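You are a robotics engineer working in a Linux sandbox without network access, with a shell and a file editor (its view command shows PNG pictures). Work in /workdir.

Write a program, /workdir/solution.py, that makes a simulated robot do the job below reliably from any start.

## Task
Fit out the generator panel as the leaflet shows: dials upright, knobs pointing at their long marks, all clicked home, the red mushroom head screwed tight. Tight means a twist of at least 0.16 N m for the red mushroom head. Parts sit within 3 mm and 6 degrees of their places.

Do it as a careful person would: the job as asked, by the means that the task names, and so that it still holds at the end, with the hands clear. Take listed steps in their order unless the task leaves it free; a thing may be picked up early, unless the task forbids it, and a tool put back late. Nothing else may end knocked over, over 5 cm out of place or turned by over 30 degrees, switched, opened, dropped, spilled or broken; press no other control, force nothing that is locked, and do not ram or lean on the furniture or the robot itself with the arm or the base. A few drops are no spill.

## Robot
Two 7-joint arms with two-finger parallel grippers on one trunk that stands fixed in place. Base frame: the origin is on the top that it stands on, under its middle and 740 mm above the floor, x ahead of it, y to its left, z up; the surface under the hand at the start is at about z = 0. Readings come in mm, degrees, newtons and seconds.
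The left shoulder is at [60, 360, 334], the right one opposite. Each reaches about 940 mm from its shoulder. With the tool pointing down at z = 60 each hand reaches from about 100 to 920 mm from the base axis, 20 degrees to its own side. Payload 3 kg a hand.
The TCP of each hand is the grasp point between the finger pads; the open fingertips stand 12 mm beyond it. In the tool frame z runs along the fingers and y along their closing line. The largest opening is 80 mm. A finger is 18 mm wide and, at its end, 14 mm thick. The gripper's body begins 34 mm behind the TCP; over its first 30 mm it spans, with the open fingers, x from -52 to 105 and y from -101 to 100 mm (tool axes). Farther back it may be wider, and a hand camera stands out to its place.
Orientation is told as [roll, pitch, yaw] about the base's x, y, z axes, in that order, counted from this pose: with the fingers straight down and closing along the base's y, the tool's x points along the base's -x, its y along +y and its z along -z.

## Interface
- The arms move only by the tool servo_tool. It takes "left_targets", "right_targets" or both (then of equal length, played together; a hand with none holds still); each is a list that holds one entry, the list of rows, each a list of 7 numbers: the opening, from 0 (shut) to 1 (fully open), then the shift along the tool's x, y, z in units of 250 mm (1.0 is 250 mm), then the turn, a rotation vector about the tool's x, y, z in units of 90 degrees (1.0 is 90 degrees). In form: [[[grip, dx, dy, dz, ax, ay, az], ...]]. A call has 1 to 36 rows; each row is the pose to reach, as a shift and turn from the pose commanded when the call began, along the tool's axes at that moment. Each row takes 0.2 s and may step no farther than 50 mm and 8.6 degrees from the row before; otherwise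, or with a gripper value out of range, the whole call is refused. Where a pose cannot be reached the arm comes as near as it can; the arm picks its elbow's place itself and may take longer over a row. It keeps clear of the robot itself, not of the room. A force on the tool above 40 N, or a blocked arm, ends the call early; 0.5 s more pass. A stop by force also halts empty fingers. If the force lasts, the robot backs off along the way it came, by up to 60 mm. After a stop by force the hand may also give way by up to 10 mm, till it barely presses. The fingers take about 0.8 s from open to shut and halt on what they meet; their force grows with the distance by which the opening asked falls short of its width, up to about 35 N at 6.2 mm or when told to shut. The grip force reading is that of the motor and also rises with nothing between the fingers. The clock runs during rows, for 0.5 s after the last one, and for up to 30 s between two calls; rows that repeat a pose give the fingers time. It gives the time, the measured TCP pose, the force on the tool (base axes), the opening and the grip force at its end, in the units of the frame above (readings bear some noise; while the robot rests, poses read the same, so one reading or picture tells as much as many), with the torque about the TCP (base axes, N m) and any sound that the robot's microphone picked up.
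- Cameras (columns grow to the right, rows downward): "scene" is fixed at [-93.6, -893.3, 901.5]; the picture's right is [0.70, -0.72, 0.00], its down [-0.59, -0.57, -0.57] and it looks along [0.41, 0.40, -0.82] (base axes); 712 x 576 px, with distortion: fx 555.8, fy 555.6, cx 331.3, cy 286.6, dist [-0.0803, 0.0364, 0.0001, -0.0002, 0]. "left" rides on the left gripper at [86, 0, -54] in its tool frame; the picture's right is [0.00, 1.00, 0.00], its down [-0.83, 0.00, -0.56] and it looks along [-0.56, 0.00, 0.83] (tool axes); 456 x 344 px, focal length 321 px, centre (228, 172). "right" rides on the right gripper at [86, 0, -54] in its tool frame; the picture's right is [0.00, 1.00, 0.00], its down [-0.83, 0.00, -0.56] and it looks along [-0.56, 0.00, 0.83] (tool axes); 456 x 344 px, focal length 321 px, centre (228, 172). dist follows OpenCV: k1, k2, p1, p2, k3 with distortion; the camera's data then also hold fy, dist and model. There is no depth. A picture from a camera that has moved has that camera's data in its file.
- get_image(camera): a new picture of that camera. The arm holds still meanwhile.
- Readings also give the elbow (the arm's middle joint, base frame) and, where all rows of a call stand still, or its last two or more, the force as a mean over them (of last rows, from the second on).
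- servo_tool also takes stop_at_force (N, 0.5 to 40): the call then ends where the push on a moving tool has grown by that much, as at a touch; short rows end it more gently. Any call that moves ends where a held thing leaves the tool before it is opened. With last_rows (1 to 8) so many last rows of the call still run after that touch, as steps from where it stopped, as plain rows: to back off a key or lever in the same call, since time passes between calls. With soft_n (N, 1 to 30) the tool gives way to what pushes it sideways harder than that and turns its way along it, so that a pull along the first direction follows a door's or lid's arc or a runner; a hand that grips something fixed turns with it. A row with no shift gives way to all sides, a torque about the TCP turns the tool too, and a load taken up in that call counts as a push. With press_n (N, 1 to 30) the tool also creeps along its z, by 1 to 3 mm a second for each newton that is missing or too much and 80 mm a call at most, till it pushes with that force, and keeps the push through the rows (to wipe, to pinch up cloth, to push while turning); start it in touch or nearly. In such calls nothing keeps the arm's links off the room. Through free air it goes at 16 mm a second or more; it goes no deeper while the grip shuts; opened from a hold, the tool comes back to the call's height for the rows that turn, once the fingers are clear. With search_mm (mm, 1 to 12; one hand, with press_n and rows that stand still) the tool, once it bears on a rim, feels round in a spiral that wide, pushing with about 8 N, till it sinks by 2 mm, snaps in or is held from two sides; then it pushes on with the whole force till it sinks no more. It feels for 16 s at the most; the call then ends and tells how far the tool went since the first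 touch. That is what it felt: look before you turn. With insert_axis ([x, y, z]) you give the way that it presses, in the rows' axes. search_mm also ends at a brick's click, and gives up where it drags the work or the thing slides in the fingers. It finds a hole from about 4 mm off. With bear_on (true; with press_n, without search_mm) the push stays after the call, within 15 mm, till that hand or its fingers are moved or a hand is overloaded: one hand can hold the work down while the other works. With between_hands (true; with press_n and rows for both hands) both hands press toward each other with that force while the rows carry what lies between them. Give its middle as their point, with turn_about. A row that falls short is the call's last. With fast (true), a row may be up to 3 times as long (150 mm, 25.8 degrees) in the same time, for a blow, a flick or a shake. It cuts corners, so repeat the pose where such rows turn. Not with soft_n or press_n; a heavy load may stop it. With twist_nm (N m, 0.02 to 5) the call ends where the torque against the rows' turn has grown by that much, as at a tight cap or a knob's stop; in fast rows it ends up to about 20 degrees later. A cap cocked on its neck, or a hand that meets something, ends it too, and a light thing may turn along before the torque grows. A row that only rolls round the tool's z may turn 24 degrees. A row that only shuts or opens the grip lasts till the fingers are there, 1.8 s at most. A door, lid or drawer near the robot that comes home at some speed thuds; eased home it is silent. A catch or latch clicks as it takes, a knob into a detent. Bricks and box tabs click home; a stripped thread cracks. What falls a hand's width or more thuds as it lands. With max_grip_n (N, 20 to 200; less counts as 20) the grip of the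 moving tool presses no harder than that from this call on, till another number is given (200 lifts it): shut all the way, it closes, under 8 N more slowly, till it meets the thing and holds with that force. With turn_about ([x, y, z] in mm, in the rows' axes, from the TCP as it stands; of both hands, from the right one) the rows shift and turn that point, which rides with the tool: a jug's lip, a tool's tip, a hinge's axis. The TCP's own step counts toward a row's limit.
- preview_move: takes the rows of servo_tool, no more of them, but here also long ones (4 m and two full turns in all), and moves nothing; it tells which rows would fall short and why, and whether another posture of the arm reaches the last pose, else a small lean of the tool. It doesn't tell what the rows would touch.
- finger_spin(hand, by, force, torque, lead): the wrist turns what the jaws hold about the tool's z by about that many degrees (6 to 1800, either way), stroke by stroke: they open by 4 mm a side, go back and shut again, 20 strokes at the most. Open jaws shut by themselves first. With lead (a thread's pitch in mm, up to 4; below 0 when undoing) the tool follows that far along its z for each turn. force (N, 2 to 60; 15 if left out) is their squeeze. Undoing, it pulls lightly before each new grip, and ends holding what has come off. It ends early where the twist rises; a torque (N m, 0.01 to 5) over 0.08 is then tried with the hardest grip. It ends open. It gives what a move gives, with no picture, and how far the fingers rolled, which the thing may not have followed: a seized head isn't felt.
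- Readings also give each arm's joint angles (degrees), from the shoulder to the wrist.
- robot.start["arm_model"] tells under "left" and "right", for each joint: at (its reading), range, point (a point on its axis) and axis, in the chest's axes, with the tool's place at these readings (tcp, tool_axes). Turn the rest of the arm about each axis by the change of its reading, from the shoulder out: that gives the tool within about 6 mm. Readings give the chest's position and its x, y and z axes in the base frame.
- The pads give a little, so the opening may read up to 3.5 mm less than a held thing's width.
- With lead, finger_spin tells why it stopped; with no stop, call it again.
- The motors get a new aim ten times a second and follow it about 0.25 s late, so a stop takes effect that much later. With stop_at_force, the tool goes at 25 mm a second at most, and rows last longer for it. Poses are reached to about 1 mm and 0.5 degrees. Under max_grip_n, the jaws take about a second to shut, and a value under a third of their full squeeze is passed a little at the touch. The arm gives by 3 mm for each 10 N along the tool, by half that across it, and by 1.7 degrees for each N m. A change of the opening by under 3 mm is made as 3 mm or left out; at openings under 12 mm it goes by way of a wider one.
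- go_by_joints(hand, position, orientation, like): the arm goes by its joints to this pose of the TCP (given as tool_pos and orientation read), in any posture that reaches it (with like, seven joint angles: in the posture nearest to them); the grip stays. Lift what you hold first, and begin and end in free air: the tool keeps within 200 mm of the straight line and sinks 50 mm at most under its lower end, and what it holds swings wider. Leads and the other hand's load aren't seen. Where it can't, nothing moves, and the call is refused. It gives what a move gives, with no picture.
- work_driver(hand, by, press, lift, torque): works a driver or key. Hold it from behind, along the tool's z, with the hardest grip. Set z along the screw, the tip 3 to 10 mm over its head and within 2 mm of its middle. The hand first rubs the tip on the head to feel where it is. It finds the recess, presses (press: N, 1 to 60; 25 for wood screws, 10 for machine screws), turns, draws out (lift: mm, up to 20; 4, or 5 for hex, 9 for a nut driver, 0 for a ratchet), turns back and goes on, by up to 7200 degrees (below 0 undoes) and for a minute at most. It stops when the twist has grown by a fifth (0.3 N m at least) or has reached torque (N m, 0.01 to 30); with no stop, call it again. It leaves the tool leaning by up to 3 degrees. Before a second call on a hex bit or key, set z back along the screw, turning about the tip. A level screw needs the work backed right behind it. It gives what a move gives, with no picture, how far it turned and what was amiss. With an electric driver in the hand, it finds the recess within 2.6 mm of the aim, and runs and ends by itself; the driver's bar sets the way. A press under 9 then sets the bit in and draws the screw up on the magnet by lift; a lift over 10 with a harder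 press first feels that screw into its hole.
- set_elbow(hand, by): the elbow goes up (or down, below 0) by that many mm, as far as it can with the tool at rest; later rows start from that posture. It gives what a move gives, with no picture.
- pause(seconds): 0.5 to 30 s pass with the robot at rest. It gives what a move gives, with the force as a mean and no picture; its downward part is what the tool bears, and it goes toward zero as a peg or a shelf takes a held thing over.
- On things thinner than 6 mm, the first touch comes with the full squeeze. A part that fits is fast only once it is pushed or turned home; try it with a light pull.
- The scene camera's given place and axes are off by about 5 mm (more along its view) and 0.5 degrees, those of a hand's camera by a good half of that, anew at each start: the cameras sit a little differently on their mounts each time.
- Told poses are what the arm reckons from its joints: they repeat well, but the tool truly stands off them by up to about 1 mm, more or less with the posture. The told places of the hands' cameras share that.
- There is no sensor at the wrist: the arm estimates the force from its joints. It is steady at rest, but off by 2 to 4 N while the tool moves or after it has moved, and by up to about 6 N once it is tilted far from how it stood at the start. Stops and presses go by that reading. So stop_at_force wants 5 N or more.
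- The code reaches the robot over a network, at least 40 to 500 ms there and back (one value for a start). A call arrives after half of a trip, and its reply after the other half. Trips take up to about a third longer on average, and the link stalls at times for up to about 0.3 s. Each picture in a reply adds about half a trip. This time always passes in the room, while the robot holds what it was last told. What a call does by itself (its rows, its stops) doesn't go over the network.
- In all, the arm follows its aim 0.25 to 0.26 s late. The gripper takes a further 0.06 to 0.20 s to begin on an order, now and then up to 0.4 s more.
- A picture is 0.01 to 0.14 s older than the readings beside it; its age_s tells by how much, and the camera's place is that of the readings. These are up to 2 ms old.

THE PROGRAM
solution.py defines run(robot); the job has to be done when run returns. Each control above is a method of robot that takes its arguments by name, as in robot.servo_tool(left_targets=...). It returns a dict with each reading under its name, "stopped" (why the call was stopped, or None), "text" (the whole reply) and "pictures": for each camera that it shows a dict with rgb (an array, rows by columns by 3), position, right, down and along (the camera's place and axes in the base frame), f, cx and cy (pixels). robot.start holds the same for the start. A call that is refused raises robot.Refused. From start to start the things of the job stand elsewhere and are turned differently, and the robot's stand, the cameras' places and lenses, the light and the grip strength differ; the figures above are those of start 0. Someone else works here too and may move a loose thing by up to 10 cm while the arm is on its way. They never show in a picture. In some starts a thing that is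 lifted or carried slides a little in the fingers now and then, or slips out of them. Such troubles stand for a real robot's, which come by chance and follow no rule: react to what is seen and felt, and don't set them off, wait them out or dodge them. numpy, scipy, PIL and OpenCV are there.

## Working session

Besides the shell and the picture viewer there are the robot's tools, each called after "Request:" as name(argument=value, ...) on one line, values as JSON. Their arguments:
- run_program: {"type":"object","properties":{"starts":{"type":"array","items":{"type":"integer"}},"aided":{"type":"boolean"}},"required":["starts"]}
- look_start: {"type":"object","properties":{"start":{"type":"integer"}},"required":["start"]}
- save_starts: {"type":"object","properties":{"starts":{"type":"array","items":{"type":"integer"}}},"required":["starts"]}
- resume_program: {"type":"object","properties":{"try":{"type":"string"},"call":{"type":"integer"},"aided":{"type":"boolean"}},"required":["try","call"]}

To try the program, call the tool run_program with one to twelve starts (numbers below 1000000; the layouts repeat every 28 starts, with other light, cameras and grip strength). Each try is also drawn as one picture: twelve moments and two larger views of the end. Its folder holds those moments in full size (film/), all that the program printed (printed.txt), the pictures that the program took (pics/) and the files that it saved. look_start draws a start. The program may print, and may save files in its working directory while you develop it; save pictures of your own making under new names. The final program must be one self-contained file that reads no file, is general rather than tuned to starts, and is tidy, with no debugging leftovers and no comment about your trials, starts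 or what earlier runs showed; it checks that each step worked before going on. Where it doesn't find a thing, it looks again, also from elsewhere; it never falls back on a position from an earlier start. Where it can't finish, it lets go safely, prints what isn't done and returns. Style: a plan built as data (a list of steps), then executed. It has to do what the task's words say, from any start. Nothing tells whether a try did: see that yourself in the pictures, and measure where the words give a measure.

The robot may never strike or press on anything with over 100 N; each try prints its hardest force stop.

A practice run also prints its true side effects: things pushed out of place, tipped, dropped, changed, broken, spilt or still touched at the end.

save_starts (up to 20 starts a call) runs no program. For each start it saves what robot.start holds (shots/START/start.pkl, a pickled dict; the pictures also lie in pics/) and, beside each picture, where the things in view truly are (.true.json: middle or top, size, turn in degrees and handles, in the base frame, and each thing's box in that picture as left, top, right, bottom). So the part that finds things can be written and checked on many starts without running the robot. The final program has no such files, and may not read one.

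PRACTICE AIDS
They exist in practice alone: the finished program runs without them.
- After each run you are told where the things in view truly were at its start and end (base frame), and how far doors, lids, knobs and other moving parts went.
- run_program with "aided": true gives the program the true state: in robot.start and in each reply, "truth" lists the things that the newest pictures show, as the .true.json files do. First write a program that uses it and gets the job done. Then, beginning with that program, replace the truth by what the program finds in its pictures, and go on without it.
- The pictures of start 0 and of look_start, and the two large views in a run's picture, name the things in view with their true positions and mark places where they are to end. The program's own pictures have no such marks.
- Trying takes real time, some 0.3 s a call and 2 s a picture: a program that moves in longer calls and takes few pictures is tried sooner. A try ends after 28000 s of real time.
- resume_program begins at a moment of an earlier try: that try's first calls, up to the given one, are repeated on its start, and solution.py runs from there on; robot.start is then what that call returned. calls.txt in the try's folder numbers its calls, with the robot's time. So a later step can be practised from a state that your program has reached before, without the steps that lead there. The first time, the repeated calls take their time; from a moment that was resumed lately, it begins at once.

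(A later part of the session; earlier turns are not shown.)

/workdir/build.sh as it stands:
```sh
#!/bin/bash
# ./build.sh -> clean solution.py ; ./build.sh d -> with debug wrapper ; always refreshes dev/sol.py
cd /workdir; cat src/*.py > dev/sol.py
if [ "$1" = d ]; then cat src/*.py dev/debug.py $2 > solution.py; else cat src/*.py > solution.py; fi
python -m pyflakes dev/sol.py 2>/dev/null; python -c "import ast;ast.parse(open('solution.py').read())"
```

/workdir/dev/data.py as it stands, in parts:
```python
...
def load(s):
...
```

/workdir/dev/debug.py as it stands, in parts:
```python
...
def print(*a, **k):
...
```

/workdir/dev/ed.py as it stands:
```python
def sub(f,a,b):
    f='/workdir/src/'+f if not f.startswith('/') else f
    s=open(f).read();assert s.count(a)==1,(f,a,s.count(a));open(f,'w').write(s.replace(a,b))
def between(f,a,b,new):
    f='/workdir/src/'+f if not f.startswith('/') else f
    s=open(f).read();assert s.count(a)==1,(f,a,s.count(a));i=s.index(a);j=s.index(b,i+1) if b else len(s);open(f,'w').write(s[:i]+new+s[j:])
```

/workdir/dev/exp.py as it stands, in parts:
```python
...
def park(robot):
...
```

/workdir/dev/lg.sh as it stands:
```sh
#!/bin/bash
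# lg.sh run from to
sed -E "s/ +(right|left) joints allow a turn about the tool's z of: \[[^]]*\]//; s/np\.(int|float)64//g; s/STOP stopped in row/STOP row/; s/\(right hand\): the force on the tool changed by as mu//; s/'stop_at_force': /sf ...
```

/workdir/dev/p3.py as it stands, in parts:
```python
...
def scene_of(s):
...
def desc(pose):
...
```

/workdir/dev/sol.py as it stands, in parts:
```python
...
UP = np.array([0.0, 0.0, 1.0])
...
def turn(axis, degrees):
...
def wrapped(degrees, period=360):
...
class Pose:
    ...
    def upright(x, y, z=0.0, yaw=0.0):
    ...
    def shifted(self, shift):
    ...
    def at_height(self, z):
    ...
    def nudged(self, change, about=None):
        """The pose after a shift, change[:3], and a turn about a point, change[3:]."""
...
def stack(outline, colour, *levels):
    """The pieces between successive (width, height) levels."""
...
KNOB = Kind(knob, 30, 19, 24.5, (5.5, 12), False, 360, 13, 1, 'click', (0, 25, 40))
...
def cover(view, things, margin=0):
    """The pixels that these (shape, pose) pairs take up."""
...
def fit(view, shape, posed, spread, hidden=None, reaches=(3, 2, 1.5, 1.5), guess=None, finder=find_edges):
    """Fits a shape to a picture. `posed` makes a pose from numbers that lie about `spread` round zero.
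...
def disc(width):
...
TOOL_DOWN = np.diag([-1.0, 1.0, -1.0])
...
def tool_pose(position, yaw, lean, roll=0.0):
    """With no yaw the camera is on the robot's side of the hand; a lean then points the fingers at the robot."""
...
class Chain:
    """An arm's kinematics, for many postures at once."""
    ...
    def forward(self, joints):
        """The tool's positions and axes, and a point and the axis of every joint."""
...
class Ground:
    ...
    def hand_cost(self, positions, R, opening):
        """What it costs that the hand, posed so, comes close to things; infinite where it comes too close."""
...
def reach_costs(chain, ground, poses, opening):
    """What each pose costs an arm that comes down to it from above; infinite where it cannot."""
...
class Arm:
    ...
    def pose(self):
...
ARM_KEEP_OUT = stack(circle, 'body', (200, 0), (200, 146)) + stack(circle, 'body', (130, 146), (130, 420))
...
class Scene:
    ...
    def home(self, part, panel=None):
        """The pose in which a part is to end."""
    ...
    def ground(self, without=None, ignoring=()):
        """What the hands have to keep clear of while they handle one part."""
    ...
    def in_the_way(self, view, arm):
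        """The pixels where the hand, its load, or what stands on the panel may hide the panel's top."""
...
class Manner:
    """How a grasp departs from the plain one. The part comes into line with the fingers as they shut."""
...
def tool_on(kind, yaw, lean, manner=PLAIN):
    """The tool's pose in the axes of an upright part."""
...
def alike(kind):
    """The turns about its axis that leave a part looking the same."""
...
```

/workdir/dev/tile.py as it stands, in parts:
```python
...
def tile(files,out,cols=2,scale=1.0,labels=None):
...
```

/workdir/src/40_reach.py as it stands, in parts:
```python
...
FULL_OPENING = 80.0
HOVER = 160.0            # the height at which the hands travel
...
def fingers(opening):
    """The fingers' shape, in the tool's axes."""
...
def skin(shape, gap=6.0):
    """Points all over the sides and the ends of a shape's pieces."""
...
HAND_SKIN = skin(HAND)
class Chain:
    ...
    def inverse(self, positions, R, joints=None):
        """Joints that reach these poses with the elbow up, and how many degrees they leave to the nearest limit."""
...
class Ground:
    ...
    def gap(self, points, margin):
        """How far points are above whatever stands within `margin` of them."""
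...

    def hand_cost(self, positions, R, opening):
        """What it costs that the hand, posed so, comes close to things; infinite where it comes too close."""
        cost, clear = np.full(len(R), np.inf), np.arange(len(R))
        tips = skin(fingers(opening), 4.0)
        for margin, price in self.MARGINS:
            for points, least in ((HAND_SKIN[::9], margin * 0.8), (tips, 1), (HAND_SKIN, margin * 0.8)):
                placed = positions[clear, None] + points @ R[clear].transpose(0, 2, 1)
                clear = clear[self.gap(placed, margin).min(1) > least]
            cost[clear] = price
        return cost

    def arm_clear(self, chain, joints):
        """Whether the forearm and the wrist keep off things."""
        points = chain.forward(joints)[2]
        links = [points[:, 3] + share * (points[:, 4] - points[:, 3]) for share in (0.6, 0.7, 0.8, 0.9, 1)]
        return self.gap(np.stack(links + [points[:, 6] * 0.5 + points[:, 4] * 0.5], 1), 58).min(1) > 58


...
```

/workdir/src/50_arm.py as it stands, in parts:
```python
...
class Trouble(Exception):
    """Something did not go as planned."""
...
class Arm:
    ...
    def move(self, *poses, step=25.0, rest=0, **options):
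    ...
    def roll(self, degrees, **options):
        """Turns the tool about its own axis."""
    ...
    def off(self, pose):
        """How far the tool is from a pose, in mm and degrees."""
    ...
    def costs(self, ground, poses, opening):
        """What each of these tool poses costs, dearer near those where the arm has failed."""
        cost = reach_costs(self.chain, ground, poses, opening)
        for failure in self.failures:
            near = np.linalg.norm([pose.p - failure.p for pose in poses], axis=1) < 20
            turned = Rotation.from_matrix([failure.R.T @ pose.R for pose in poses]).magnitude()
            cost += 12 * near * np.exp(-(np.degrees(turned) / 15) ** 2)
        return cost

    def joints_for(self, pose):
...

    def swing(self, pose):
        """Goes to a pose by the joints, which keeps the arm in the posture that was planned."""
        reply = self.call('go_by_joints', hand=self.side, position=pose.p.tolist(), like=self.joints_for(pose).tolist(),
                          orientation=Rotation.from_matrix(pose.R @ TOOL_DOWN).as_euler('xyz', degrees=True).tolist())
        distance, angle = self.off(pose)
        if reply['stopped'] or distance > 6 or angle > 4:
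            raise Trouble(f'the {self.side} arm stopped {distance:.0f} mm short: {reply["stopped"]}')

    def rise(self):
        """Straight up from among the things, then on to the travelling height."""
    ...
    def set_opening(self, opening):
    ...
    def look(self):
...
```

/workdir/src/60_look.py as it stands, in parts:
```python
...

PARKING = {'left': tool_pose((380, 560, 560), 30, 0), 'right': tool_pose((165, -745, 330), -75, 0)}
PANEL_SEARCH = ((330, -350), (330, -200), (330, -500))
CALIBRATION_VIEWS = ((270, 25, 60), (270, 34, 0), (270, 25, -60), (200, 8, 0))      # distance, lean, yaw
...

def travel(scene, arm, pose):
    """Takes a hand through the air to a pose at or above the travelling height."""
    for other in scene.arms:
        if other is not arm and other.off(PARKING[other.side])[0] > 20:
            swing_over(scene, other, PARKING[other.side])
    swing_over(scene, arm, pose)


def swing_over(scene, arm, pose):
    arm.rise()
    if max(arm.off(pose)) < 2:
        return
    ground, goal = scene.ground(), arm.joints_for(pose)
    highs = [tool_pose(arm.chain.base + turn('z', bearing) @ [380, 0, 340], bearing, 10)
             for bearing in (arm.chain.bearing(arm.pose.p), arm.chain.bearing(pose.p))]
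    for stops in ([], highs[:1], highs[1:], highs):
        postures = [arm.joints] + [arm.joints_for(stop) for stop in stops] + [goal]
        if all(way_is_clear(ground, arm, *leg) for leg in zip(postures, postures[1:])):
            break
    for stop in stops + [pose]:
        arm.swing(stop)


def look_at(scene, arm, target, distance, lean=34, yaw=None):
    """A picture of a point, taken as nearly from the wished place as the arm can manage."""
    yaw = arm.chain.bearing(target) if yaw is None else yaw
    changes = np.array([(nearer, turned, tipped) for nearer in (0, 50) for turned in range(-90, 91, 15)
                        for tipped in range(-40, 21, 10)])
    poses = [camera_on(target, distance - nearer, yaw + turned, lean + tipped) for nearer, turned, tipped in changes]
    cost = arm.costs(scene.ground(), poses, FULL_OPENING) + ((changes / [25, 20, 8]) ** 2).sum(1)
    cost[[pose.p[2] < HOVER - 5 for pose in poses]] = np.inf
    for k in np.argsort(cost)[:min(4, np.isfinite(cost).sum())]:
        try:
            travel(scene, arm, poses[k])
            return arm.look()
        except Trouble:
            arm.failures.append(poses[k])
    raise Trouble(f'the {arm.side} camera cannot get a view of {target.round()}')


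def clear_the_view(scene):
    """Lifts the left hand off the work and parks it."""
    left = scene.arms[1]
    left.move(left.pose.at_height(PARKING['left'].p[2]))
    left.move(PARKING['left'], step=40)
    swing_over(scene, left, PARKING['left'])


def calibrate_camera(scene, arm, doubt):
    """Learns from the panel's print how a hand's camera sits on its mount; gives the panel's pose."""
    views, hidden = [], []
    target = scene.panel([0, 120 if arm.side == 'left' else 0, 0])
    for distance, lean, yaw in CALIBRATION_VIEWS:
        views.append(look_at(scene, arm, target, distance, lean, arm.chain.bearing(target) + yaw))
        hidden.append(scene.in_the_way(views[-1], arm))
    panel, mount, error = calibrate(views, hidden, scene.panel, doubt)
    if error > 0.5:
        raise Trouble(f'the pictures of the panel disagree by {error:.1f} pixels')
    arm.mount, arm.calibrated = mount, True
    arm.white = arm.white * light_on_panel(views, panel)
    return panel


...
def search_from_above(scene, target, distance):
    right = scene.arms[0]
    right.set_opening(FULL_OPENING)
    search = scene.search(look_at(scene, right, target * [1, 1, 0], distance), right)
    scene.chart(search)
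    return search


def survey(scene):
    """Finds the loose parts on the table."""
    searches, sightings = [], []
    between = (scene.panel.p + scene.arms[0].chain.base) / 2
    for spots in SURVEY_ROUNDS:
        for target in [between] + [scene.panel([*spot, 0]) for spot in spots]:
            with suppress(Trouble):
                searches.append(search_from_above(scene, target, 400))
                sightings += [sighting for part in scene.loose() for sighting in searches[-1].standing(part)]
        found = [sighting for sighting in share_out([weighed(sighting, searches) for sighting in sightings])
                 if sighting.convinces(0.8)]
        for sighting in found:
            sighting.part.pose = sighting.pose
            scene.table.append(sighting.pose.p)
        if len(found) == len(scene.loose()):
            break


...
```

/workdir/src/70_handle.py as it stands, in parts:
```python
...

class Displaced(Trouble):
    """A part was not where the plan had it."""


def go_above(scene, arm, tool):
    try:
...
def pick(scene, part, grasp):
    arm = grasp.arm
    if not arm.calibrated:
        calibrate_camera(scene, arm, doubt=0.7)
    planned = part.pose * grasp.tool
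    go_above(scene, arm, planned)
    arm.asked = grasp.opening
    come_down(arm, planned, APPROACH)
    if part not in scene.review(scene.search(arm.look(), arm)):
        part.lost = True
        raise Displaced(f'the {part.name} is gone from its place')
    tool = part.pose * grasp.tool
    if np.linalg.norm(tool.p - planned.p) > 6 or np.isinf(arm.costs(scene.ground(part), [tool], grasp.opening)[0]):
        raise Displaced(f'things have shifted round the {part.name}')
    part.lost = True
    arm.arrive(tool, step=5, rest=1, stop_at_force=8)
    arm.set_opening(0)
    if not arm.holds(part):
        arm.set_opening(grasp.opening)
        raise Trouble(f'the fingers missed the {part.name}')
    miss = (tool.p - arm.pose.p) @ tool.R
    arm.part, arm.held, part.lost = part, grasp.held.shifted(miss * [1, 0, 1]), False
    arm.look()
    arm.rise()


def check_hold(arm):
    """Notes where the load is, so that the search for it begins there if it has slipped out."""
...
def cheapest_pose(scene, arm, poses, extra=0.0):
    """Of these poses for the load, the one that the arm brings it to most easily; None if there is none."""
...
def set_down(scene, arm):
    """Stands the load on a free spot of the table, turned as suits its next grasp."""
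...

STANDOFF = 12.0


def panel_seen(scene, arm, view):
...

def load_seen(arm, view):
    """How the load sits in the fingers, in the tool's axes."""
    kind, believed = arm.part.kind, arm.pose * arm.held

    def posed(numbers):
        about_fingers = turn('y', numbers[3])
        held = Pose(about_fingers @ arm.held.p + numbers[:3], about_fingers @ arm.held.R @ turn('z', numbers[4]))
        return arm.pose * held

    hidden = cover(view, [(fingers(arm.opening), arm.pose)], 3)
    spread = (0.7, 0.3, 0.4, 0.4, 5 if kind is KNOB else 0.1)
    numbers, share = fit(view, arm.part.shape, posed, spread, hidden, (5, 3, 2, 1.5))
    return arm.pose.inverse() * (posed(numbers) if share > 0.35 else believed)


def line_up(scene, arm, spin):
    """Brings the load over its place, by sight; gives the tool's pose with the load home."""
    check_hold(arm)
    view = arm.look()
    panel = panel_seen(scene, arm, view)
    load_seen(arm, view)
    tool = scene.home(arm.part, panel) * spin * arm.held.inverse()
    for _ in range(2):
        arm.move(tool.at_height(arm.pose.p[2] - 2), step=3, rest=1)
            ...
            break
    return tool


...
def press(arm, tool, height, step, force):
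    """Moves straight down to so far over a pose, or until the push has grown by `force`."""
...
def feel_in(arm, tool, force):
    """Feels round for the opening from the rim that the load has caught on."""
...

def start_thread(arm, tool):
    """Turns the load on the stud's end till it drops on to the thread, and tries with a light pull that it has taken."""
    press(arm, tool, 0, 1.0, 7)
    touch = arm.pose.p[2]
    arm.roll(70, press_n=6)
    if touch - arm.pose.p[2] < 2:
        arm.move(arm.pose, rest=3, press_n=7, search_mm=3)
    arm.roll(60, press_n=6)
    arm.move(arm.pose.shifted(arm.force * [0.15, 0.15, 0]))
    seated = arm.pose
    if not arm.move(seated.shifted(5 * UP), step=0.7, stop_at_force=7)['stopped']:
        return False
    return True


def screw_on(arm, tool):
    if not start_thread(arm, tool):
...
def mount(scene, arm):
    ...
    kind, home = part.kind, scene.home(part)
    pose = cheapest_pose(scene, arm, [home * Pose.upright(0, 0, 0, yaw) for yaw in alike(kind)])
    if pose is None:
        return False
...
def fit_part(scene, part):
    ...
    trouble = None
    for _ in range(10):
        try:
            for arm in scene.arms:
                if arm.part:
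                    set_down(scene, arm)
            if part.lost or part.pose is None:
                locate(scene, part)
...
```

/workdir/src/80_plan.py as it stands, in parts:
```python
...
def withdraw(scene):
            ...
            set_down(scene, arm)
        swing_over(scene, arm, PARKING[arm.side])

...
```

```bash
cd /workdir/dev; cat > w1.py <<'E'
from vis import *
st=pickle.load(open('../shots/16/start.pkl','rb'));ch=Chain(st,'right')
def ik(p,R,q,free):
    q=q.copy();n=len(q);P=np.tile(p,(n,1));RR=np.tile(R,(n,1,1))
    for _ in range(60):
        tool,ax,pts,axes=ch.forward(q)
        miss=np.c_[P-tool,200*Rotation.from_matrix(RR@ax.transpose(0,2,1)).as_rotvec()]
        J=np.concatenate([np.cross(axes,tool[:,None]-pts),200*axes],2)[:,free]
        step=np.degrees(np.linalg.solve(J@J.transpose(0,2,1)+25*np.eye(6),J@miss[...,None])[...,0])
        q[:,free]+=step*np.minimum(1,25/(abs(step).max(1,keepdims=True)+1e-9))
    mid=(ch.low+ch.high)/2;q=wrapped(q-mid)+mid
    room=np.minimum(q-ch.low,ch.high-q)[:,:6].min(1)
    return q,np.where(np.linalg.norm(miss,axis=1)<.5,room,-99)
rng=np.random.default_rng(0)
for r,z,lean in((150,35,0),(150,160,0),(150,35,20),(150,160,20),(200,35,0),(250,35,0)):
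    T=tool_pose(ch.base+[r,0,z],0,lean);print('r',r,'z',z,'lean',lean)
    for q3 in(0,20,40,60,80):
        q=np.tile([0.,10,q3,160,0,0,0],(60,1));q[:,0]=rng.uniform(-90,90,60);q[:,4]=rng.uniform(-180,180,60);q[:,5]=rng.uniform(-40,60,60);q[:,6]=rng.uniform(-180,180,60)
        q,room=ik(T.p,T.R,q,[0,1,3,4,5,6]);ok=room>-3
        u,i=np.unique(np.round(q[ok]/2),axis=0,return_index=True)
        for k in i:
            pts=ch.forward(q[ok][k][None])[2][0]-ch.base
            print('   ',q[ok][k].round(),'room %.0f'%room[ok][k],'elbow',pts[3].round(),'wrist',pts[4].round())
E
python w1.py
```

```text
r 150 z 35 lean 0
    [ -12.   12.    0.  168. -159.   -0. -213.] room 5 elbow [143. -31. 626.] wrist [224. -48. 242.]
    [  12.   12.    0.  168.  159.    0. -146.] room 5 elbow [143.  31. 626.] wrist [223.  49. 242.]
    [ -47.   11.   20.  173. -134.    5.  107.] room 1 elbow [113. -80. 630.] wrist [176. -84. 242.]
    [ -73.   13.   40.  176. -126.   10.   93.] room -2 elbow [  88. -110.  629.] wrist [154. -88. 242.]
r 150 z 160 lean 0
    [ -27.  -21.   20.  170. -166.  -31. -200.] room -2 elbow [-22.  43. 657.] wrist [233. -31. 367.]
    [ -57.  -29.   40.  172. -147.  -35.  132.] room -2 elbow [-10. 111. 641.] wrist [209. -65. 367.]
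r 150 z 35 lean 20
    [ -15.   27.   20.  154.  160.  -22. -155.] room 4 elbow [213. -27. 580.] wrist [296.  37. 202.]
    [ -31.   30.   40.  157.  139.  -25. -131.] room 8 elbow [211. -65. 574.] wrist [275.  67. 210.]
r 150 z 160 lean 20
r 200 z 35 lean 0
    [ -22.   12.    0.  168. -120.   -0.   97.] room 6 elbow [135. -56. 626.] wrist [211. -87. 242.]
    [ 22.  12.   0. 168. 120.   0. -97.] room 6 elbow [135.  56. 626.] wrist [211.  87. 242.]
    [ -46.   12.   20.  170. -112.    4.   86.] room 4 elbow [119. -81. 627.] wrist [195. -88. 242.]
    [ -68.   14.   40.  172. -108.   10.   79.] room 2 elbow [ 100. -109.  625.] wrist [184. -87. 242.]
    [ -94.   22.   60.  174. -106.   20.   71.] room -0 elbow [  61. -163.  610.] wrist [172. -83. 242.]
r 250 z 35 lean 0
    [-21.  12.   0. 168. -87.   0.  66.] room 6 elbow [137. -51. 626.] wrist [214. -80. 242.]
    [ 21.  12.   0. 168.  87.   0. -66.] room 6 elbow [137.  51. 626.] wrist [214.  80. 242.]
    [-42.  13.  20. 168. -89.   4.  67.] room 6 elbow [128. -76. 625.] wrist [215. -81. 242.]
    [  -9.   19.   20.  153.  143.  -11. -134.] room 21 elbow [180.  -1. 606.] wrist [312.  63. 242.]
    [ -1.  12.  20. 169.  81.  -4. -62.] room 5 elbow [144.  26. 626.] wrist [209.  78. 242.]
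    [-64.  16.  40. 168. -91.  10.  67.] room 6 elbow [ 113. -109.  620.] wrist [215. -81. 242.]
    [-23.  19.  40. 162. 105. -13. -90.] room 12 elbow [170. -16. 612.] wrist [251.  88. 242.]
    [-87.  26.  60. 168. -95.  23.  65.] room 6 elbow [  79. -173.  599.] wrist [213. -80. 242.]
    [-46.  29.  60. 165.  90. -25. -79.] room 8 elbow [182. -86. 591.] wrist [234.  87. 242.]
```

```bash
cd /workdir/dev; cat > w2.py <<'E'
from p3 import *
def explore(s,name,mounted,dys=(0,)):
    sc=scene_of(s);part=[p for p in sc.parts if p.name==name][0]
    print(s,name,part.pose.p,round(part.pose.yaw),'panel',sc.panel.p,[(p.name,p.pose.p[:2].round()) for p in sc.parts if p is not part and np.linalg.norm(p.pose.p-part.pose.p)<130])
    if mounted:
        for p in sc.parts:
            if p is part: break
            p.pose=sc.home(p);p.mounted=True
    g=sc.ground(part);k=part.kind;res=[]
    for roll in(0,8,-8,14,-14,20,-20):
      for lift in(0,3):
        for dy in dys:
          for dx in(0,5,-5):
            yaws=np.arange(0,360,5.) if not k.square else np.ravel([[a-15,a-8,a,a+8,a+15] for a in(0,90,180,270)])
            combos=[(y,l) for y in yaws for l in np.arange(-40,71,5.)]
            T=[part.pose*tool_on(k,y,l,Manner(roll,0,lift))*Pose(np.array([dx,dy,0.]),np.eye(3)) for y,l in combos]
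            op=k.width+9+2*abs(dy)
            c=g.hand_cost(np.array([t.p for t in T]),np.array([t.R for t in T]),op)
            ok=np.flatnonzero(np.isfinite(c))
            if len(ok):
                A=[reach_costs(a.chain,g,[T[i] for i in ok],op) for a in sc.arms]
                for j,i in enumerate(ok): res.append((abs(roll)/5+lift/3+abs(dx)/3+abs(dy)/8+c[i],roll,lift,dx,dy,combos[i],desc(T[i]),c[i],round(A[0][j],1),round(A[1][j],1)))
    res.sort(key=lambda x:x[0]);print(len(res),'hand-feasible')
    for r in res[:6]: print('  ',r)
    print('  with an arm:')
    for r in [r for r in res if min(r[-2:])<np.inf][:6]: print('  ',r)
if __name__=='__main__':
    explore(12,'blue knob',False,(0,12,-12,22,-22));explore(12,'blue knob',True,(0,12,-12,22,-22));explore(4,'black button',True)
E
time python w2.py 2>&1 | sed 's/np.float64//g'
```

```text
12 blue knob [ 177. -341.    0.] 6 panel [ 330. -450.   50.] [('black meter', array([ 166., -263.]))]
0 hand-feasible
  with an arm:
12 blue knob [ 177. -341.    0.] 6 panel [ 330. -450.   50.] [('black meter', array([ 166., -263.]))]
0 hand-feasible
  with an arm:
4 black button [ 178. -452.    0.] 8 panel [ 330. -350.   50.] [('yellow lamp', array([ 280., -532.]))]
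535 hand-feasible
   ((1.0), 0, 0, 0, 0, (np.int64(98), (-15.0)), 'y106 l-15 r0 z40', (1.0), (inf), (inf))
   ((1.0), 0, 0, 0, 0, (np.int64(105), (-15.0)), 'y113 l-15 r0 z40', (1.0), (inf), (inf))
   ((1.0), 0, 3, 0, 0, (np.int64(105), (-30.0)), 'y113 l-30 r0 z44', (0.0), (inf), (inf))
   ((1.0), 0, 3, 0, 0, (np.int64(105), (-25.0)), 'y113 l-25 r0 z44', (0.0), (inf), (inf))
   ((1.0), 0, 3, 0, 0, (np.int64(105), (-20.0)), 'y113 l-20 r0 z44', (0.0), (inf), (inf))
   ((1.6), -8, 0, 0, 0, (np.int64(90), (-35.0)), 'y98 l-35 r-8 z41', (0.0), (inf), (inf))
  with an arm:
   ((3.6), 8, 3, 0, 0, (np.int64(262), (50.0)), 'y-90 l50 r8 z44', (1.0), (5.4), (inf))
   ((3.8), 14, 0, 0, 0, (np.int64(285), (50.0)), 'y-67 l50 r14 z41', (1.0), (2.1), (inf))
   ((4.266666666666667), 8, 0, 5, 0, (np.int64(285), (50.0)), 'y-67 l50 r8 z45', (1.0), (2.2), (inf))
   ((4.8), 14, 3, 0, 0, (np.int64(262), (55.0)), 'y-90 l55 r14 z44', (1.0), (2.8), (inf))
   ((4.8), 14, 3, 0, 0, (np.int64(270), (55.0)), 'y-82 l55 r14 z44', (1.0), (2.3), (inf))
   ((4.8), 14, 3, 0, 0, (np.int64(278), (55.0)), 'y-74 l55 r14 z44', (1.0), (2.0), (inf))
real	0m30.448s
user	0m29.240s
sys	0m1.408s
```

```bash
cd /workdir/dev; cat > w3.py <<'E'
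from w2 import *
for d in (190,180,170):
    sol.ARM_KEEP_OUT[:]=stack(circle, 'body', (d, 0), (d, 146)) + stack(circle, 'body', (130, 146), (130, 420))
    print('=== keep-out',d/2+3);explore(12,'blue knob',True,(0,22,-22))
E
time python w3.py 2>&1 | sed 's/np.float64//g; s/np.int64//g' | cut -c1-150; grep -rl "preview" ../runs/*/calls.txt | head; ls ../runs | head -12
```

```text
=== keep-out 98.0
12 blue knob [ 177. -341.    0.] 6 panel [ 330. -450.   50.] [('black meter', array([ 166., -263.]))]
0 hand-feasible
  with an arm:
=== keep-out 93.0
12 blue knob [ 177. -341.    0.] 6 panel [ 330. -450.   50.] [('black meter', array([ 166., -263.]))]
0 hand-feasible
  with an arm:
=== keep-out 88.0
12 blue knob [ 177. -341.    0.] 6 panel [ 330. -450.   50.] [('black meter', array([ 166., -263.]))]
0 hand-feasible
  with an arm:
../runs/006_start1/calls.txt
../runs/007_start1/calls.txt
../runs/018_start25/calls.txt
../runs/019_start3/calls.txt
../runs/020_start3/calls.txt
../runs/021_start10/calls.txt
../runs/021_start5/calls.txt
../runs/021_start8/calls.txt
../runs/022_start0/calls.txt
../runs/022_start1/calls.txt
002_start1
004_start1
005_start1
006_start1
007_start1
008_start12
008_start8
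009_start0
009_start1
009_start10
009_start11
009_start13
real	0m24.318s
user	0m23.023s
sys	0m1.486s
```

```bash
cd /workdir/dev; cat > w4.py <<'E'
from p3 import *
rng=np.random.default_rng(0)
def explore(s,name,mounted,d):
    sol.ARM_KEEP_OUT[:]=stack(circle, 'body', (d, 0), (d, 146)) + stack(circle, 'body', (130, 146), (130, 420))
    sc=scene_of(s);part=[p for p in sc.parts if p.name==name][0]
    others=[p for p in sc.parts if p is not part]
    if mounted:
        for p in others: p.pose=sc.home(p);p.mounted=True
    g=sc.ground(part,others);k=part.kind;n=150000
    for dy in(0,10,22):
        X=np.c_[rng.uniform(150,260,n),rng.uniform(-45,-5,n),rng.uniform(-22,22,n),rng.uniform(-7,7,n),rng.choice([-dy,dy],n),rng.uniform(18,30,n)]
        R=Rotation.from_euler('ZXY',X[:,[0,2,1]],degrees=True).as_matrix()@TOOL_DOWN
        hx=R[:,:,0]*[1,1,0];hy=R[:,:,1]*[1,1,0];hx/=np.linalg.norm(hx,axis=1)[:,None];hy/=np.linalg.norm(hy,axis=1)[:,None]
        P=part.pose.p+hx*X[:,3:4]+hy*X[:,4:5]+UP*X[:,5:6]
        tips=np.array([[x,y,12] for x in(-9,9) for y in(-12,12)]);tz=(P[:,None]+tips@R.transpose(0,2,1))[...,2].reshape(n,2,2).min(1).max(1)
        ok=np.flatnonzero(tz<13);op=k.width+7+2*dy
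        c=np.concatenate([g.hand_cost(P[ok[i:i+1000]],R[ok[i:i+1000]],op) for i in range(0,len(ok),1000)])
        f=ok[np.isfinite(c)];print('keep',d/2+3,'mounted',mounted,'dy',dy,len(f),'of',len(ok))
        if len(f):
            print(X[f].min(0),X[f].max(0));A=reach_costs(sc.arms[1].chain,g,[Pose(P[i],R[i]) for i in f[:300]],op);print('  left ok',np.isfinite(A).sum())
for d in(200,190):
    for m in(False,True): explore(12,'blue knob',m,d)
E
time python w4.py 2>&1 | cut -c1-150
```

```text
keep 103.0 mounted False dy 0 0 of 84516
keep 103.0 mounted False dy 10 0 of 84401
keep 103.0 mounted False dy 22 0 of 84684
keep 103.0 mounted True dy 0 0 of 84648
keep 103.0 mounted True dy 10 0 of 84788
keep 103.0 mounted True dy 22 0 of 84216
keep 98.0 mounted False dy 0 0 of 84874
keep 98.0 mounted False dy 10 0 of 84622
keep 98.0 mounted False dy 22 0 of 84331
keep 98.0 mounted True dy 0 0 of 84103
keep 98.0 mounted True dy 10 0 of 84400
keep 98.0 mounted True dy 22 0 of 84382
real	0m20.985s
user	0m20.293s
sys	0m0.891s
```

```bash
cd /workdir
for r in runs/02[12]_*; do b=$(basename $r); dev/lg.sh $b 0 99999 200 | grep -B4 -A1 "left the tool" | grep -v "PIC\|review" | sed "s/^/$b /" ; done | cut -c1-220; grep -n "left the tool" -r runs/022_start1/calls.txt | head -2 | cut -c1-400
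```

```text
022_start1 [145  589s]    r servo [ 177.  -454.6   41.3] y-59.7 l45.1 r8.4 w39.0 F [-1.1  2.1 -2.1] {sf(8)}  
022_start1 [146  591s]    r servo [ 177.  -454.6   41.2] y-59.7 l45.1 r8.4 w27.8 F [-1.   2.2 -2. ]   
022_start1 [148  595s]    r servo [ 190.  -464.9  120. ] y-59.8 l45.2 r7.9 w0.0 F [-0.8  3.3 -3.8]  STOP row 6 (right hand): the held thing left the tool; the comma 
022_start1 [149  598s]    r servo [ 219.4 -487.6  160. ] y-59.9 l45.3 r8.0 w0.0 F [-2.1  2.9 -3.1]   
022_start13 [ 31  119s]    r servo [ 221.8 -142.8   47.6] y9.3 l20.0 r0.2 w56.0 F [0.1 0.  3.1] {sf(8)}  
022_start13 [ 32  122s]    r servo [ 221.8 -142.8   47.6] y9.4 l20.0 r0.3 w47.5 F [0.  0.2 3.3]   
022_start13 [ 34  125s]    r servo [ 221.3 -143.3   97.6] y9.3 l19.6 r0.3 w7.5 F [ 0.8 -0.8 -0.1]  STOP row 4 (right hand): the held thing left the tool; the comma 
022_start13 [ 35  127s]    r servo [ 221.5 -143.5  160.1] y9.3 l19.7 r0.3 w0.0 F [ 0.5 -0.4 -0.1]   
022_start13 --
022_start13 [269  933s]    r servo [ 150.9 -536.4   42. ] y-90.5 l34.9 r0.2 w37.0 F [ 1.9 -0.2  1.8] {sf(8)}  stops so far: 1, the hardest at 41 N
022_start13 [270  934s]    r servo [ 150.9 -536.4   42.1] y-90.6 l34.9 r0.2 w27.2 F [ 1.6 -0.4  2. ]   stops so far: 1, the hardest at 41 N
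022_start13 [272  937s]    r servo [ 155.  -543.3  119.1] y-90.6 l34.8 r0.2 w0.0 F [ 2.2 -0.6 -2.3]  STOP row 6 (right hand): the held thing left the tool; the comma stops so far: 1, the hardest at 41 N
022_start13 [273  939s]    r servo [ 164.9 -563.   159.6] y-90.5 l35.0 r0.2 w0.0 F [ 1.2 -0.4 -2.1]   stops so far: 1, the hardest at 41 N
022_start8 [294 1017s]    r servo [ 169.8 -620.9   41.2] y-106.0 l30.1 r-0.1 w36.3 F [-0.8 -1.   1.4] {sf(8)}  
022_start8 [295 1019s]    r servo [ 169.8 -621.    41.3] y-106.0 l30.1 r-0.1 w26.9 F [-0.6 -1.1  2. ]   
022_start8 [297 1023s]    r servo [ 170.  -621.4  150.2] y-106.1 l29.9 r-0.1 w0.0 F [ 0.8 -0.7 -0.8]  STOP row 8 (right hand): the held thing left the tool; the comma 
022_start8 [298 1026s]    r go_by [ 280.6 -455.4  160.6] y0.1 l29.9 r0.1 w0.0 F [-0.3 -3.5  1.8]   
```

```bash
cd /workdir; grep -h "load_seen.*knob" runs/02[12]_*/log.txt | sed -E 's/.*load_seen (.* knob): prior err (\[[^]]*\]) yaw (\S+) tilt (\S+) .*fit err (\[[^]]*\]) yaw (\S+) .*/\1 prior \2 \3 fit \6/' ; dev/lg.sh 022_start1 149 175 200 | cut -c1-200; python - <<'E'
import pickle,glob
for f in sorted(glob.glob('/workdir/runs/022_start1/p*.pkl')):
    d=pickle.load(open(f,'rb'));t=d['truth'].get('yellow pilot lamp')
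    if t and t['tilt']>10: print(f[-8:],t);break
E
```

```text
black knob prior [ 0.9 -0.3  0.3] 0.9 fit 0.9
blue knob prior [ 0.2 -0.3 -0.1] 0.4 fit 0.2
black knob prior [-0.3 -0.7 -0.4] -1.8 fit -0.3
blue knob prior [ 0.2  0.  -0. ] 0.1 fit 0.1
black knob prior [-0.4  0.3 -0.4] 0.8 fit -0.2
black knob prior [1.6 0.6 0.2] 0.2 fit -0.0
blue knob prior [ 0.8 -0.5  0.1] -3.0 fit -0.6
black knob prior [-0.2  0.4 -0.4] -1.1 fit -4.0
blue knob prior [ 0.1  0.6 -0. ] -0.3 fit -0.2
black knob prior [ 0.5  0.2 -0.5] -1.4 fit -2.4
blue knob prior [0.4 0.4 0.6] -0.3 fit -1.2
black knob prior [-1.   1.1  0.2] -0.7 fit -0.2
blue knob prior [-0.4  0.7  0.1] 0.3 fit -0.3
black knob prior [-0.2 -0.2 -0.4] -0.3 fit 0.8
blue knob prior [-0.6 -0.3  0.4] 1.0 fit 0.7
black knob prior [-0.2  0.1  0.2] 0.6 fit 0.8
blue knob prior [ 0.9 -0.1 -0.2] 0.8 fit 1.5
black knob prior [-0.1  0.4  0.3] 0.2 fit -0.4
blue knob prior [ 0.6 -0.3 -0.7] 3.3 fit -0.5
black knob prior [ 0.5 -0.5 -0.3] -0.5 fit 0.6
blue knob prior [ 0.3 -0.3  0.5] -0.9 fit 2.1
black knob prior [1.5 0.  0.2] 0.8 fit 0.8
blue knob prior [ 1.3 -0.3  0.6] -0.1 fit -2.0
black knob prior [ 0.4 -0.8 -0.2] -1.0 fit -0.6
blue knob prior [ 0.3 -0.8  0.4] -0.6 fit 0.4
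black knob prior [0.6 0.6 0.4] 0.7 fit -0.9
blue knob prior [ 0.5  0.7 -0.5] 0.7 fit -0.4
[149  598s]    r servo [ 219.4 -487.6  160. ] y-59.9 l45.3 r8.0 w0.0 F [-2.1  2.9 -3.1]   
[150  602s]    r go_by [323.4 -82.4 159.7] y45.0 l45.2 r0.1 w0.0 F [-0.1 -0.6 -3.3]   
[150  602s] PRINT yellow lamp: the yellow lamp slipped out of the fingers
[151  603s]    r servo [323.5 -82.6 159.8] y44.9 l45.1 r0.2 w80.0 F [-0.1 -0.6 -3.3]   
[152  607s]    r go_by [ 207.9 -481.1  237.4] y-39.0 l33.8 r0.1 w80.0 F [ 0.7  1.9 -2.1]   
[153  608s]    r PIC p033
[153  608s] review green lamp; black button (0.2s)
[154  611s]    r go_by [ 217.2 -340.7  237.4] y7.1 l34.0 r-0.2 w80.0 F [ 0.8  0.9 -3. ]   
[155  612s]    r PIC p034
[155  612s] review black button; black knob; blue knob (0.2s)
[156  616s]    r go_by [ 197.4 -600.6  237.3] y-60.2 l33.9 r0.1 w80.0 F [-0.1  2.9 -4.2]   
[157  618s]    r PIC p035
[157  618s] review green lamp; red lamp; black button (0.2s)
[158  620s]    r go_by [  74.  -535.8  227.3] y-85.6 l43.9 r0.1 w80.0 F [-1.4  2.2 -2.5]   
[159  621s]    r PIC p036
[159  621s] review black button (0.2s)
[160  625s]    r go_by [ 304.2 -472.3  237.6] y-24.6 l34.0 r0.0 w80.0 F [-0.5  0.4 -2.9]   
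[161  626s]    r PIC p037
[161  626s] review green lamp; green button; black button (0.2s)
[162  631s]    r go_by [206.1 -54.2 307.8] y64.6 l34.2 r0.1 w80.0 F [ 1.  -2.2 -2.5]   
[163  632s]    r PIC p038
[163  632s] review black knob; blue knob (0.2s)
[164  635s]    r go_by [472.  -66.6 307.2] y35.3 l34.1 r0.1 w80.0 F [-0.4 -0.3 -1.5]   
[165  636s]    r PIC p039
[165  636s] review  (0.1s)
[166  639s]    r go_by [ 440.2 -348.2  307.9] y1.4 l34.0 r0.0 w80.0 F [ 0.6  1.1 -3.6]   
[167  640s]    r PIC p040
[167  640s] review green lamp; blue lamp; green button (0.1s)
[168  643s]    r go_by [ 465.  -610.2  307.2] y-31.7 l34.1 r-0.2 w80.0 F [ 0.1  1.4 -3.3]   
[169  645s]    r PIC p041
[169  645s] review green lamp; blue lamp; red lamp; green button; red button (0.3s)
[170  648s]    r go_by [ 212.  -624.7  307.2] y-60.0 l34.1 r0.1 w80.0 F [ 0.4  1.7 -2.4]   
[171  650s]    r PIC p042
[171  650s] review green lamp; red lamp; green button; black button (0.2s)
[172  653s]    r go_by [ 356.6 -709.8  306.8] y-50.0 l34.0 r0.1 w80.0 F [ 0.5  1.6 -2.5]   
[173  654s]    r PIC p043
[173  654s] review green lamp; blue lamp; red lamp; green button; red button (0.2s)
[174  657s]    r go_by [ 303.3 -544.   307. ] y-37.3 l33.9 r0.0 w80.0 F [ 0.4  1.4 -3. ]   
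[175  658s]    r PIC p044
[175  659s] review green lamp; blue lamp; red lamp; green button; black button (0.2s)
p033.pkl {'name': 'yellow pilot lamp', 'centre': [195.0, -450.0, 13.0], 'size': [29.0, 29.0, 38.0], 'yaw': -88.0, 'tilt': 81, 'foot_top_z': [-5.0, 32.0]}
```

```bash
cd /workdir; for s in 13 5 7 9; do r=$(ls -d runs/02[12]_start$s); dev/lg.sh $(basename $r) 0 999 190 | awk '/===== red mush/{f=1} /===== white lamp/{f=0} f' | awk '/load_seen/{g=1} g' | grep -v "PIC\|panel_seen" | head -9 | sed 's/stops so far.*//'; echo; done
```

```text
[124  416s] load_seen red mushroom head: prior err [-0.5  0.5  0.1] yaw -0.0 tilt 0.4/0 foot 86.1/86.0 || fit err [-0.5  0.2  0.3] yaw -0.0 tilt 0.4/0 foot 86.3/86.0 || change [-0.1 -0.2  0.
[125  419s]    r servo [ 390.7 -562.5  104.9] y-38.0 l0.1 r0.1 w38.5 F [-0.3 -0.1  1.1]   
[126  424s]    r servo [ 390.1 -561.8   90. ] y-37.9 l0.2 r0.1 w38.5 F [0.8 1.4 1.9] {sf(7)} STOP row 16  
[127  427s]    r servo [ 390.  -561.9   89.8] y-107.8 l0.1 r-0.1 w38.5 F [-0.7  1.9  7.1] {'press_n': (6)}  
[128  433s]    r servo [ 390.  -561.8   89.8] y-108.2 l0.0 r0.0 w38.5 F [0.4 0.4 1.5] {'press_n': (7), 'search_mm': (3)} STOP row 4 (right hand): it sank and bears again, or is held fro the 
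[129  436s]    r servo [ 387.9 -562.6   88.8] y-163.5 l0.7 r-1.2 w38.8 F [0.9 0.5 2.1] {'press_n': (6)} STOP row 4 (right hand): the force on the tool passed its limit  
[130  438s]    r servo [ 387.9 -562.6   88.8] y-163.4 l0.7 r-1.0 w38.8 F [1.2 0.5 1.1]   
[131  443s]    r servo [ 387.8 -562.6   88.8] y-163.4 l0.7 r-0.9 w38.8 F [1.4 0.3 0.9] {sf(7)} STOP row 5 c 
[132  533s]    r finge [ 390.3 -561.8   86.7] y-144.3 l1.2 r0.0 w59.8 F [ 0.8 -1.2 -1. ] {'by': (1500), 'lead': (1.2), 'force': (20), 'torque': (0.4)}  

[118  283s] load_seen red mushroom head: prior err [ 1.  -0.3  0.3] yaw -0.0 tilt 0.0/0 foot 86.3/86.0 || fit err [ 0.5 -0.   0.5] yaw 0.0 tilt 0.8/0 foot 86.5/86.0 || change [-0.3  0.2  0.2
[119  284s]    r servo [ 390.4 -460.9  105.4] y158.0 l0.0 r0.0 w38.5 F [0.3 0.1 1.7]   
[120  290s]    r servo [ 390.9 -462.3   90.3] y158.0 l0.0 r-0.1 w38.5 F [ 1.3 -2.   1.2] {sf(7)} STOP row 17  
[121  292s]    r servo [ 390.2 -462.9   89.9] y87.5 l0.1 r0.0 w38.5 F [ 1.5 -5.3  3.4] {'press_n': (6)}  
[122  301s]    r servo [ 390.2 -462.9   89.9] y87.8 l0.2 r0.2 w38.5 F [ 1.1 -1.   1.7] {'press_n': (7), 'search_mm': (3)} STOP row 4 (right hand): it sank and bears again, or is held fro the
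[123  304s]    r servo [ 389.7 -462.6   89.7] y28.0 l0.2 r0.1 w38.5 F [-2.3  2.2  4.2] {'press_n': (6)}  
[124  305s]    r servo [ 389.7 -462.6   89.7] y28.0 l0.2 r0.1 w38.5 F [0.3 0.8 3.2]   
[125  308s]    r servo [ 389.7 -462.6   89.7] y28.1 l0.2 r0.1 w38.5 F [0.9 1.2 0.2] {sf(7)} STOP row 6 c 
[126  428s]    r finge [ 390.8 -462.    86.8] y24.8 l1.0 r0.0 w58.7 F [0.9 0.2 0.2] {'by': (1500), 'lead': (1.2), 'force': (20), 'torque': (0.4)} STOP the twist at the wrist rose to the torq

[111  341s] load_seen red mushroom head: prior err [ 0.1  0.2 -0.1] yaw -0.0 tilt 0.2/0 foot 85.9/86.0 || fit err [ 0.5 -0.3  0.2] yaw 0.0 tilt 0.9/0 foot 86.2/86.0 || change [ 0.2 -0.4  0.3
[112  343s]    r servo [ 392.  -562.6  105.9] y-22.5 l0.2 r0.0 w38.9 F [-1.7 -0.8 -0.7]   
[113  350s]    r servo [ 390.5 -561.7   90.5] y-23.0 l-0.3 r-0.1 w38.9 F [-0.6  1.2  0.6] {sf(7)} STOP row 17  
[114  354s]    r servo [ 391.1 -561.6   90.6] y-92.5 l0.1 r0.0 w38.9 F [-1.5  5.4  7.6] {'press_n': (6)}  
[115  381s]    r servo [ 390.9 -561.6   90.2] y-88.7 l0.4 r1.0 w39.0 F [1.9 6.1 8.7] {'press_n': (7), 'search_mm': (3)}  the right tool went since the first touch: [-0.2, 0.0, -0.4]
[116  384s]    r servo [ 391.1 -561.9   89.9] y-148.5 l1.6 r0.8 w39.0 F [4.3 6.3 4.2] {'press_n': (6)}  
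[117  386s]    r servo [ 391.1 -561.9   89.9] y-148.5 l1.7 r0.8 w39.0 F [2.2 4.1 4.7]   
[118  388s]    r servo [ 391.1 -561.9   89.9] y-148.5 l1.7 r0.8 w39.0 F [ 2.1 -1.4 -1. ] {sf(7)} STOP row 6 c 
[119  476s]    r finge [ 390.8 -562.    87.5] y-138.9 l1.0 r1.4 w59.1 F [-1.7 -2.1 -0.9] {'by': (1500), 'lead': (1.2), 'force': (20), 'torque': (0.4)}  fingers rolled: 890.0 | strokes: 6
```

```bash
cd /workdir/dev; cat > /tmp/edit.py <<'E'
import sys;sys.path.insert(0,'/workdir/dev')
from ed import *
sub('60_look.py',"""PARKING = {'left': tool_pose((380, 560, 560), 30, 0), 'right': tool_pose((165, -745, 330), -75, 0)}
""","""LEFT_PARKING = tool_pose((380, 560, 560), 30, 0)
""")
between('60_look.py','def travel(scene, arm, pose):','    ground, goal = scene.ground()','''def travel(scene, arm, pose):
    """Takes a hand through the air to a pose at or above the travelling height."""
    arm.rise()
    if max(arm.off(pose)) < 2:
        return
''')
sub('60_look.py','''def look_at(scene, arm, target''','''def park(scene, arm, work):
    """Takes an arm away from a place of work. The right one faces it from high up, which turns its wide shoulder aside."""
    bearing = arm.chain.bearing(work)
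    high = tool_pose(arm.chain.base + turn('z', bearing) @ [260, 0, 760], bearing, 0)
    travel(scene, arm, LEFT_PARKING if arm.side == 'left' else high)


def make_way(scene, arm, work):
    for other in scene.arms:
        if other is not arm:
            park(scene, other, work)


def look_at(scene, arm, target''')
sub('60_look.py','''    cost = arm.costs(scene.ground(), poses, FULL_OPENING) + ((changes / [25, 20, 8]) ** 2).sum(1)
    cost[[pose.p[2] < HOVER - 5 for pose in poses]] = np.inf
    for k in np.argsort(cost)[:min(4, np.isfinite(cost).sum())]:
        try:
            travel(scene, arm, poses[k])
            return arm.look()
        except Trouble:
            arm.failures.append(poses[k])
''','''    extra = np.where([pose.p[2] < HOVER - 5 for pose in poses], np.inf, ((changes / [25, 20, 8]) ** 2).sum(1))
    for _ in range(5):
        cost = arm.costs(scene.ground(), poses, FULL_OPENING) + extra
        if np.isinf(cost.min()):
            break
        try:
            travel(scene, arm, poses[cost.argmin()])
            return arm.look()
        except Trouble:
            arm.failures.append(poses[cost.argmin()])
''')
sub('60_look.py','''    left.move(left.pose.at_height(PARKING['left'].p[2]))
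    left.move(PARKING['left'], step=40)
    swing_over(scene, left, PARKING['left'])''','''    left.move(left.pose.at_height(LEFT_PARKING.p[2]))
    left.move(LEFT_PARKING, step=40)
    travel(scene, left, LEFT_PARKING)''')
sub('60_look.py','''        views.append(look_at(scene, arm, target, distance, lean, arm.chain.bearing(target) + yaw))
        hidden.append(scene.in_the_way(views[-1], arm))
''','''        with suppress(Trouble):
            views.append(look_at(scene, arm, target, distance, lean, arm.chain.bearing(target) + yaw))
            hidden.append(scene.in_the_way(views[-1], arm))
    if len(views) < 2:
        raise Trouble(f'the {arm.side} camera gets too few views of the panel')
''')
sub('60_look.py','''    right.set_opening(FULL_OPENING)
    search =''','''    make_way(scene, right, target)
    right.set_opening(FULL_OPENING)
    search =''')
sub('50_arm.py','''            near = np.linalg.norm([pose.p - failure.p for pose in poses], axis=1) < 20
            turned = Rotation.from_matrix([failure.R.T @ pose.R for pose in poses]).magnitude()
            cost += 12 * near * np.exp(-(np.degrees(turned) / 15) ** 2)''','''            apart = np.linalg.norm([pose.p - failure.p for pose in poses], axis=1)
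            turned = np.degrees(Rotation.from_matrix([failure.R.T @ pose.R for pose in poses]).magnitude())
            cost += 25 * np.exp(-(apart / 50) ** 2 - (turned / 18) ** 2)''')
between('40_reach.py','    def hand_cost(self','    def arm_clear(','''    def hand_clear(self, positions, R, opening, margin):
        """For which of these poses the hand keeps `margin` off things, as their indices."""
        clear = np.arange(len(R))
        for points, least in ((HAND_SKIN[::9], margin * 0.8), (skin(fingers(opening), 4.0), 1), (HAND_SKIN, margin * 0.8)):
            placed = positions[clear, None] + points @ R[clear].transpose(0, 2, 1)
            clear = clear[self.gap(placed, margin).min(1) > least]
        return clear

    def hand_cost(self, positions, R, opening):
        """What it costs that the hand, posed so, comes close to things; infinite where it comes too close."""
        cost, clear = np.full(len(R), np.inf), np.arange(len(R))
        for margin, price in self.MARGINS:
            clear = clear[self.hand_clear(positions[clear], R[clear], opening, margin)]
            cost[clear] = price
        return cost

''')
sub('70_handle.py','''class Displaced(Trouble):
    """A part was not where the plan had it."""


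''','')
sub('70_handle.py','''    arm = grasp.arm
    if not arm.calibrated:''','''    arm = grasp.arm
    make_way(scene, arm, part.pose.p)
    if not arm.calibrated:''')
sub('70_handle.py','''        raise Displaced(f'the {part.name} is gone from its place')
    tool = part.pose * grasp.tool
    if np.linalg.norm(tool.p - planned.p) > 6 or np.isinf(arm.costs(scene.ground(part), [tool], grasp.opening)[0]):
        raise Displaced(f'things have shifted round the {part.name}')''','''        raise Trouble(f'the {part.name} is gone from its place')
    tool = part.pose * grasp.tool
    clear = scene.ground(part).hand_clear(tool.p[None], tool.R[None], grasp.opening, margin=1)
    if np.linalg.norm(tool.p - planned.p) > 6 or not len(clear):
        raise Trouble(f'things have shifted round the {part.name}')''')
sub('70_handle.py','''    arm.look()
    arm.rise()
''','''    arm.rise()
    check_hold(arm)
''')
between('70_handle.py','def load_seen(arm, view):','def line_up(','''def load_seen(arm, view):
    """How the load sits in the fingers: it may have slid down, or turned as they shut."""
    believed = arm.pose * arm.held

    def posed(numbers):
        return believed.nudged(np.r_[numbers[:3], 0, 0, numbers[3]])

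    hidden = cover(view, [(fingers(arm.opening), arm.pose)], 3)
    numbers, share = fit(view, arm.part.shape, posed, (0.5, 0.5, 1, 5), hidden, (5, 3, 2, 1.5))
    return arm.held * Pose.upright(0, 0, 0, numbers[3] / 2 if share > 0.35 else 0)


''')
sub('70_handle.py','''    load_seen(arm, view)
''','''    if arm.part.kind is KNOB:
        arm.held = load_seen(arm, view)
''')
between('70_handle.py','def start_thread(arm, tool):','def screw_on(','''def start_thread(arm, tool):
    """Turns the load on to the stud's thread, and tries with a light pull that it has taken."""
    for by_feel in (False, True):
        press(arm, tool, 0, 1.0, 7)
        if by_feel:
            feel_in(arm, tool, 7)
        arm.roll(FIRST_TURN, press_n=6)
        arm.move(arm.pose.shifted(arm.force * [0.15, 0.15, 0]))
        if arm.move(arm.pose.shifted(5 * UP), step=0.7, stop_at_force=7)['stopped']:
            return True
    return False


''')
sub('70_handle.py','''STANDOFF = 12.0
''','''STANDOFF = 12.0
FIRST_TURN = 120.0       # by which a thread is started before the fingers first let go
''')
sub('70_handle.py','''    pose = cheapest_pose(scene, arm, [home * Pose.upright(0, 0, 0, yaw) for yaw in alike(kind)])
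''','''    poses = [home * Pose.upright(0, 0, 0, yaw) for yaw in alike(kind)]
    if kind.fastening == 'thread':
        poses = [pose for pose in poses if arm.room_to_roll(pose * arm.held.inverse()) > FIRST_TURN + 20]
    pose = cheapest_pose(scene, arm, poses)
''')
sub('50_arm.py','''    def swing(self, pose):''','''    def room_to_roll(self, pose):
        return self.chain.high[6] - self.joints_for(pose)[6]

    def swing(self, pose):''')
sub('80_plan.py','''        swing_over(scene, arm, PARKING[arm.side])''','''        park(scene, arm, scene.panel.p)''')
sub('80_plan.py','''    for arm in scene.arms:
        if arm.part:
            set_down(scene, arm)
''','''    for arm in reversed(scene.arms):
        if arm.part:
            set_down(scene, arm)
''')
sub('70_handle.py','for _ in range(10):','for _ in range(14):')
E
python /tmp/edit.py; cd ..; ./build.sh d; grep -n "swing_over\|PARKING" src/*.py | head; cd dev; python - <<'E'
from vis import *
st=pickle.load(open('../shots/16/start.pkl','rb'));ch=Chain(st,'right')
for b in(-30,40):
    T=tool_pose(ch.base + turn('z', b) @ [260, 0, 760], b, 0);q,room=ch.inverse(T.p[None],T.R[None]);print(q,room,ch.forward(q)[2][0].round())
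print(disc(2*1/2+1),disc(2*3/2+1))
E
```

```text
src/60_look.py:5:LEFT_PARKING = tool_pose((380, 560, 560), 30, 0)
src/60_look.py:47:    travel(scene, arm, LEFT_PARKING if arm.side == 'left' else high)
src/60_look.py:78:    left.move(left.pose.at_height(LEFT_PARKING.p[2]))
src/60_look.py:79:    left.move(LEFT_PARKING, step=40)
src/60_look.py:80:    travel(scene, left, LEFT_PARKING)
[[-30.03 -26.17   0.    75.45   0.   130.71  -0.  ]] [48.29] [[  60. -360.  334.]
 [  60. -360.  334.]
 [ -61. -290.  618.]
 [   4. -327.  654.]
 [ 209. -446.  967.]
 [ 209. -446.  967.]
 [ 285. -490.  860.]]
[[ 39.97 -26.17   0.    75.45   0.   130.71  -0.  ]] [48.29] [[  60. -360.  334.]
 [  60. -360.  334.]
 [ -47. -450.  618.]
 [  10. -402.  654.]
 [ 192. -250.  967.]
 [ 192. -250.  967.]
 [ 259. -193.  860.]]
[[0 1 0]
 [1 1 1]
 [0 1 0]] [[0 0 1 0 0]
 [1 1 1 1 1]
 [1 1 1 1 1]
 [1 1 1 1 1]
 [0 0 1 0 0]]
```

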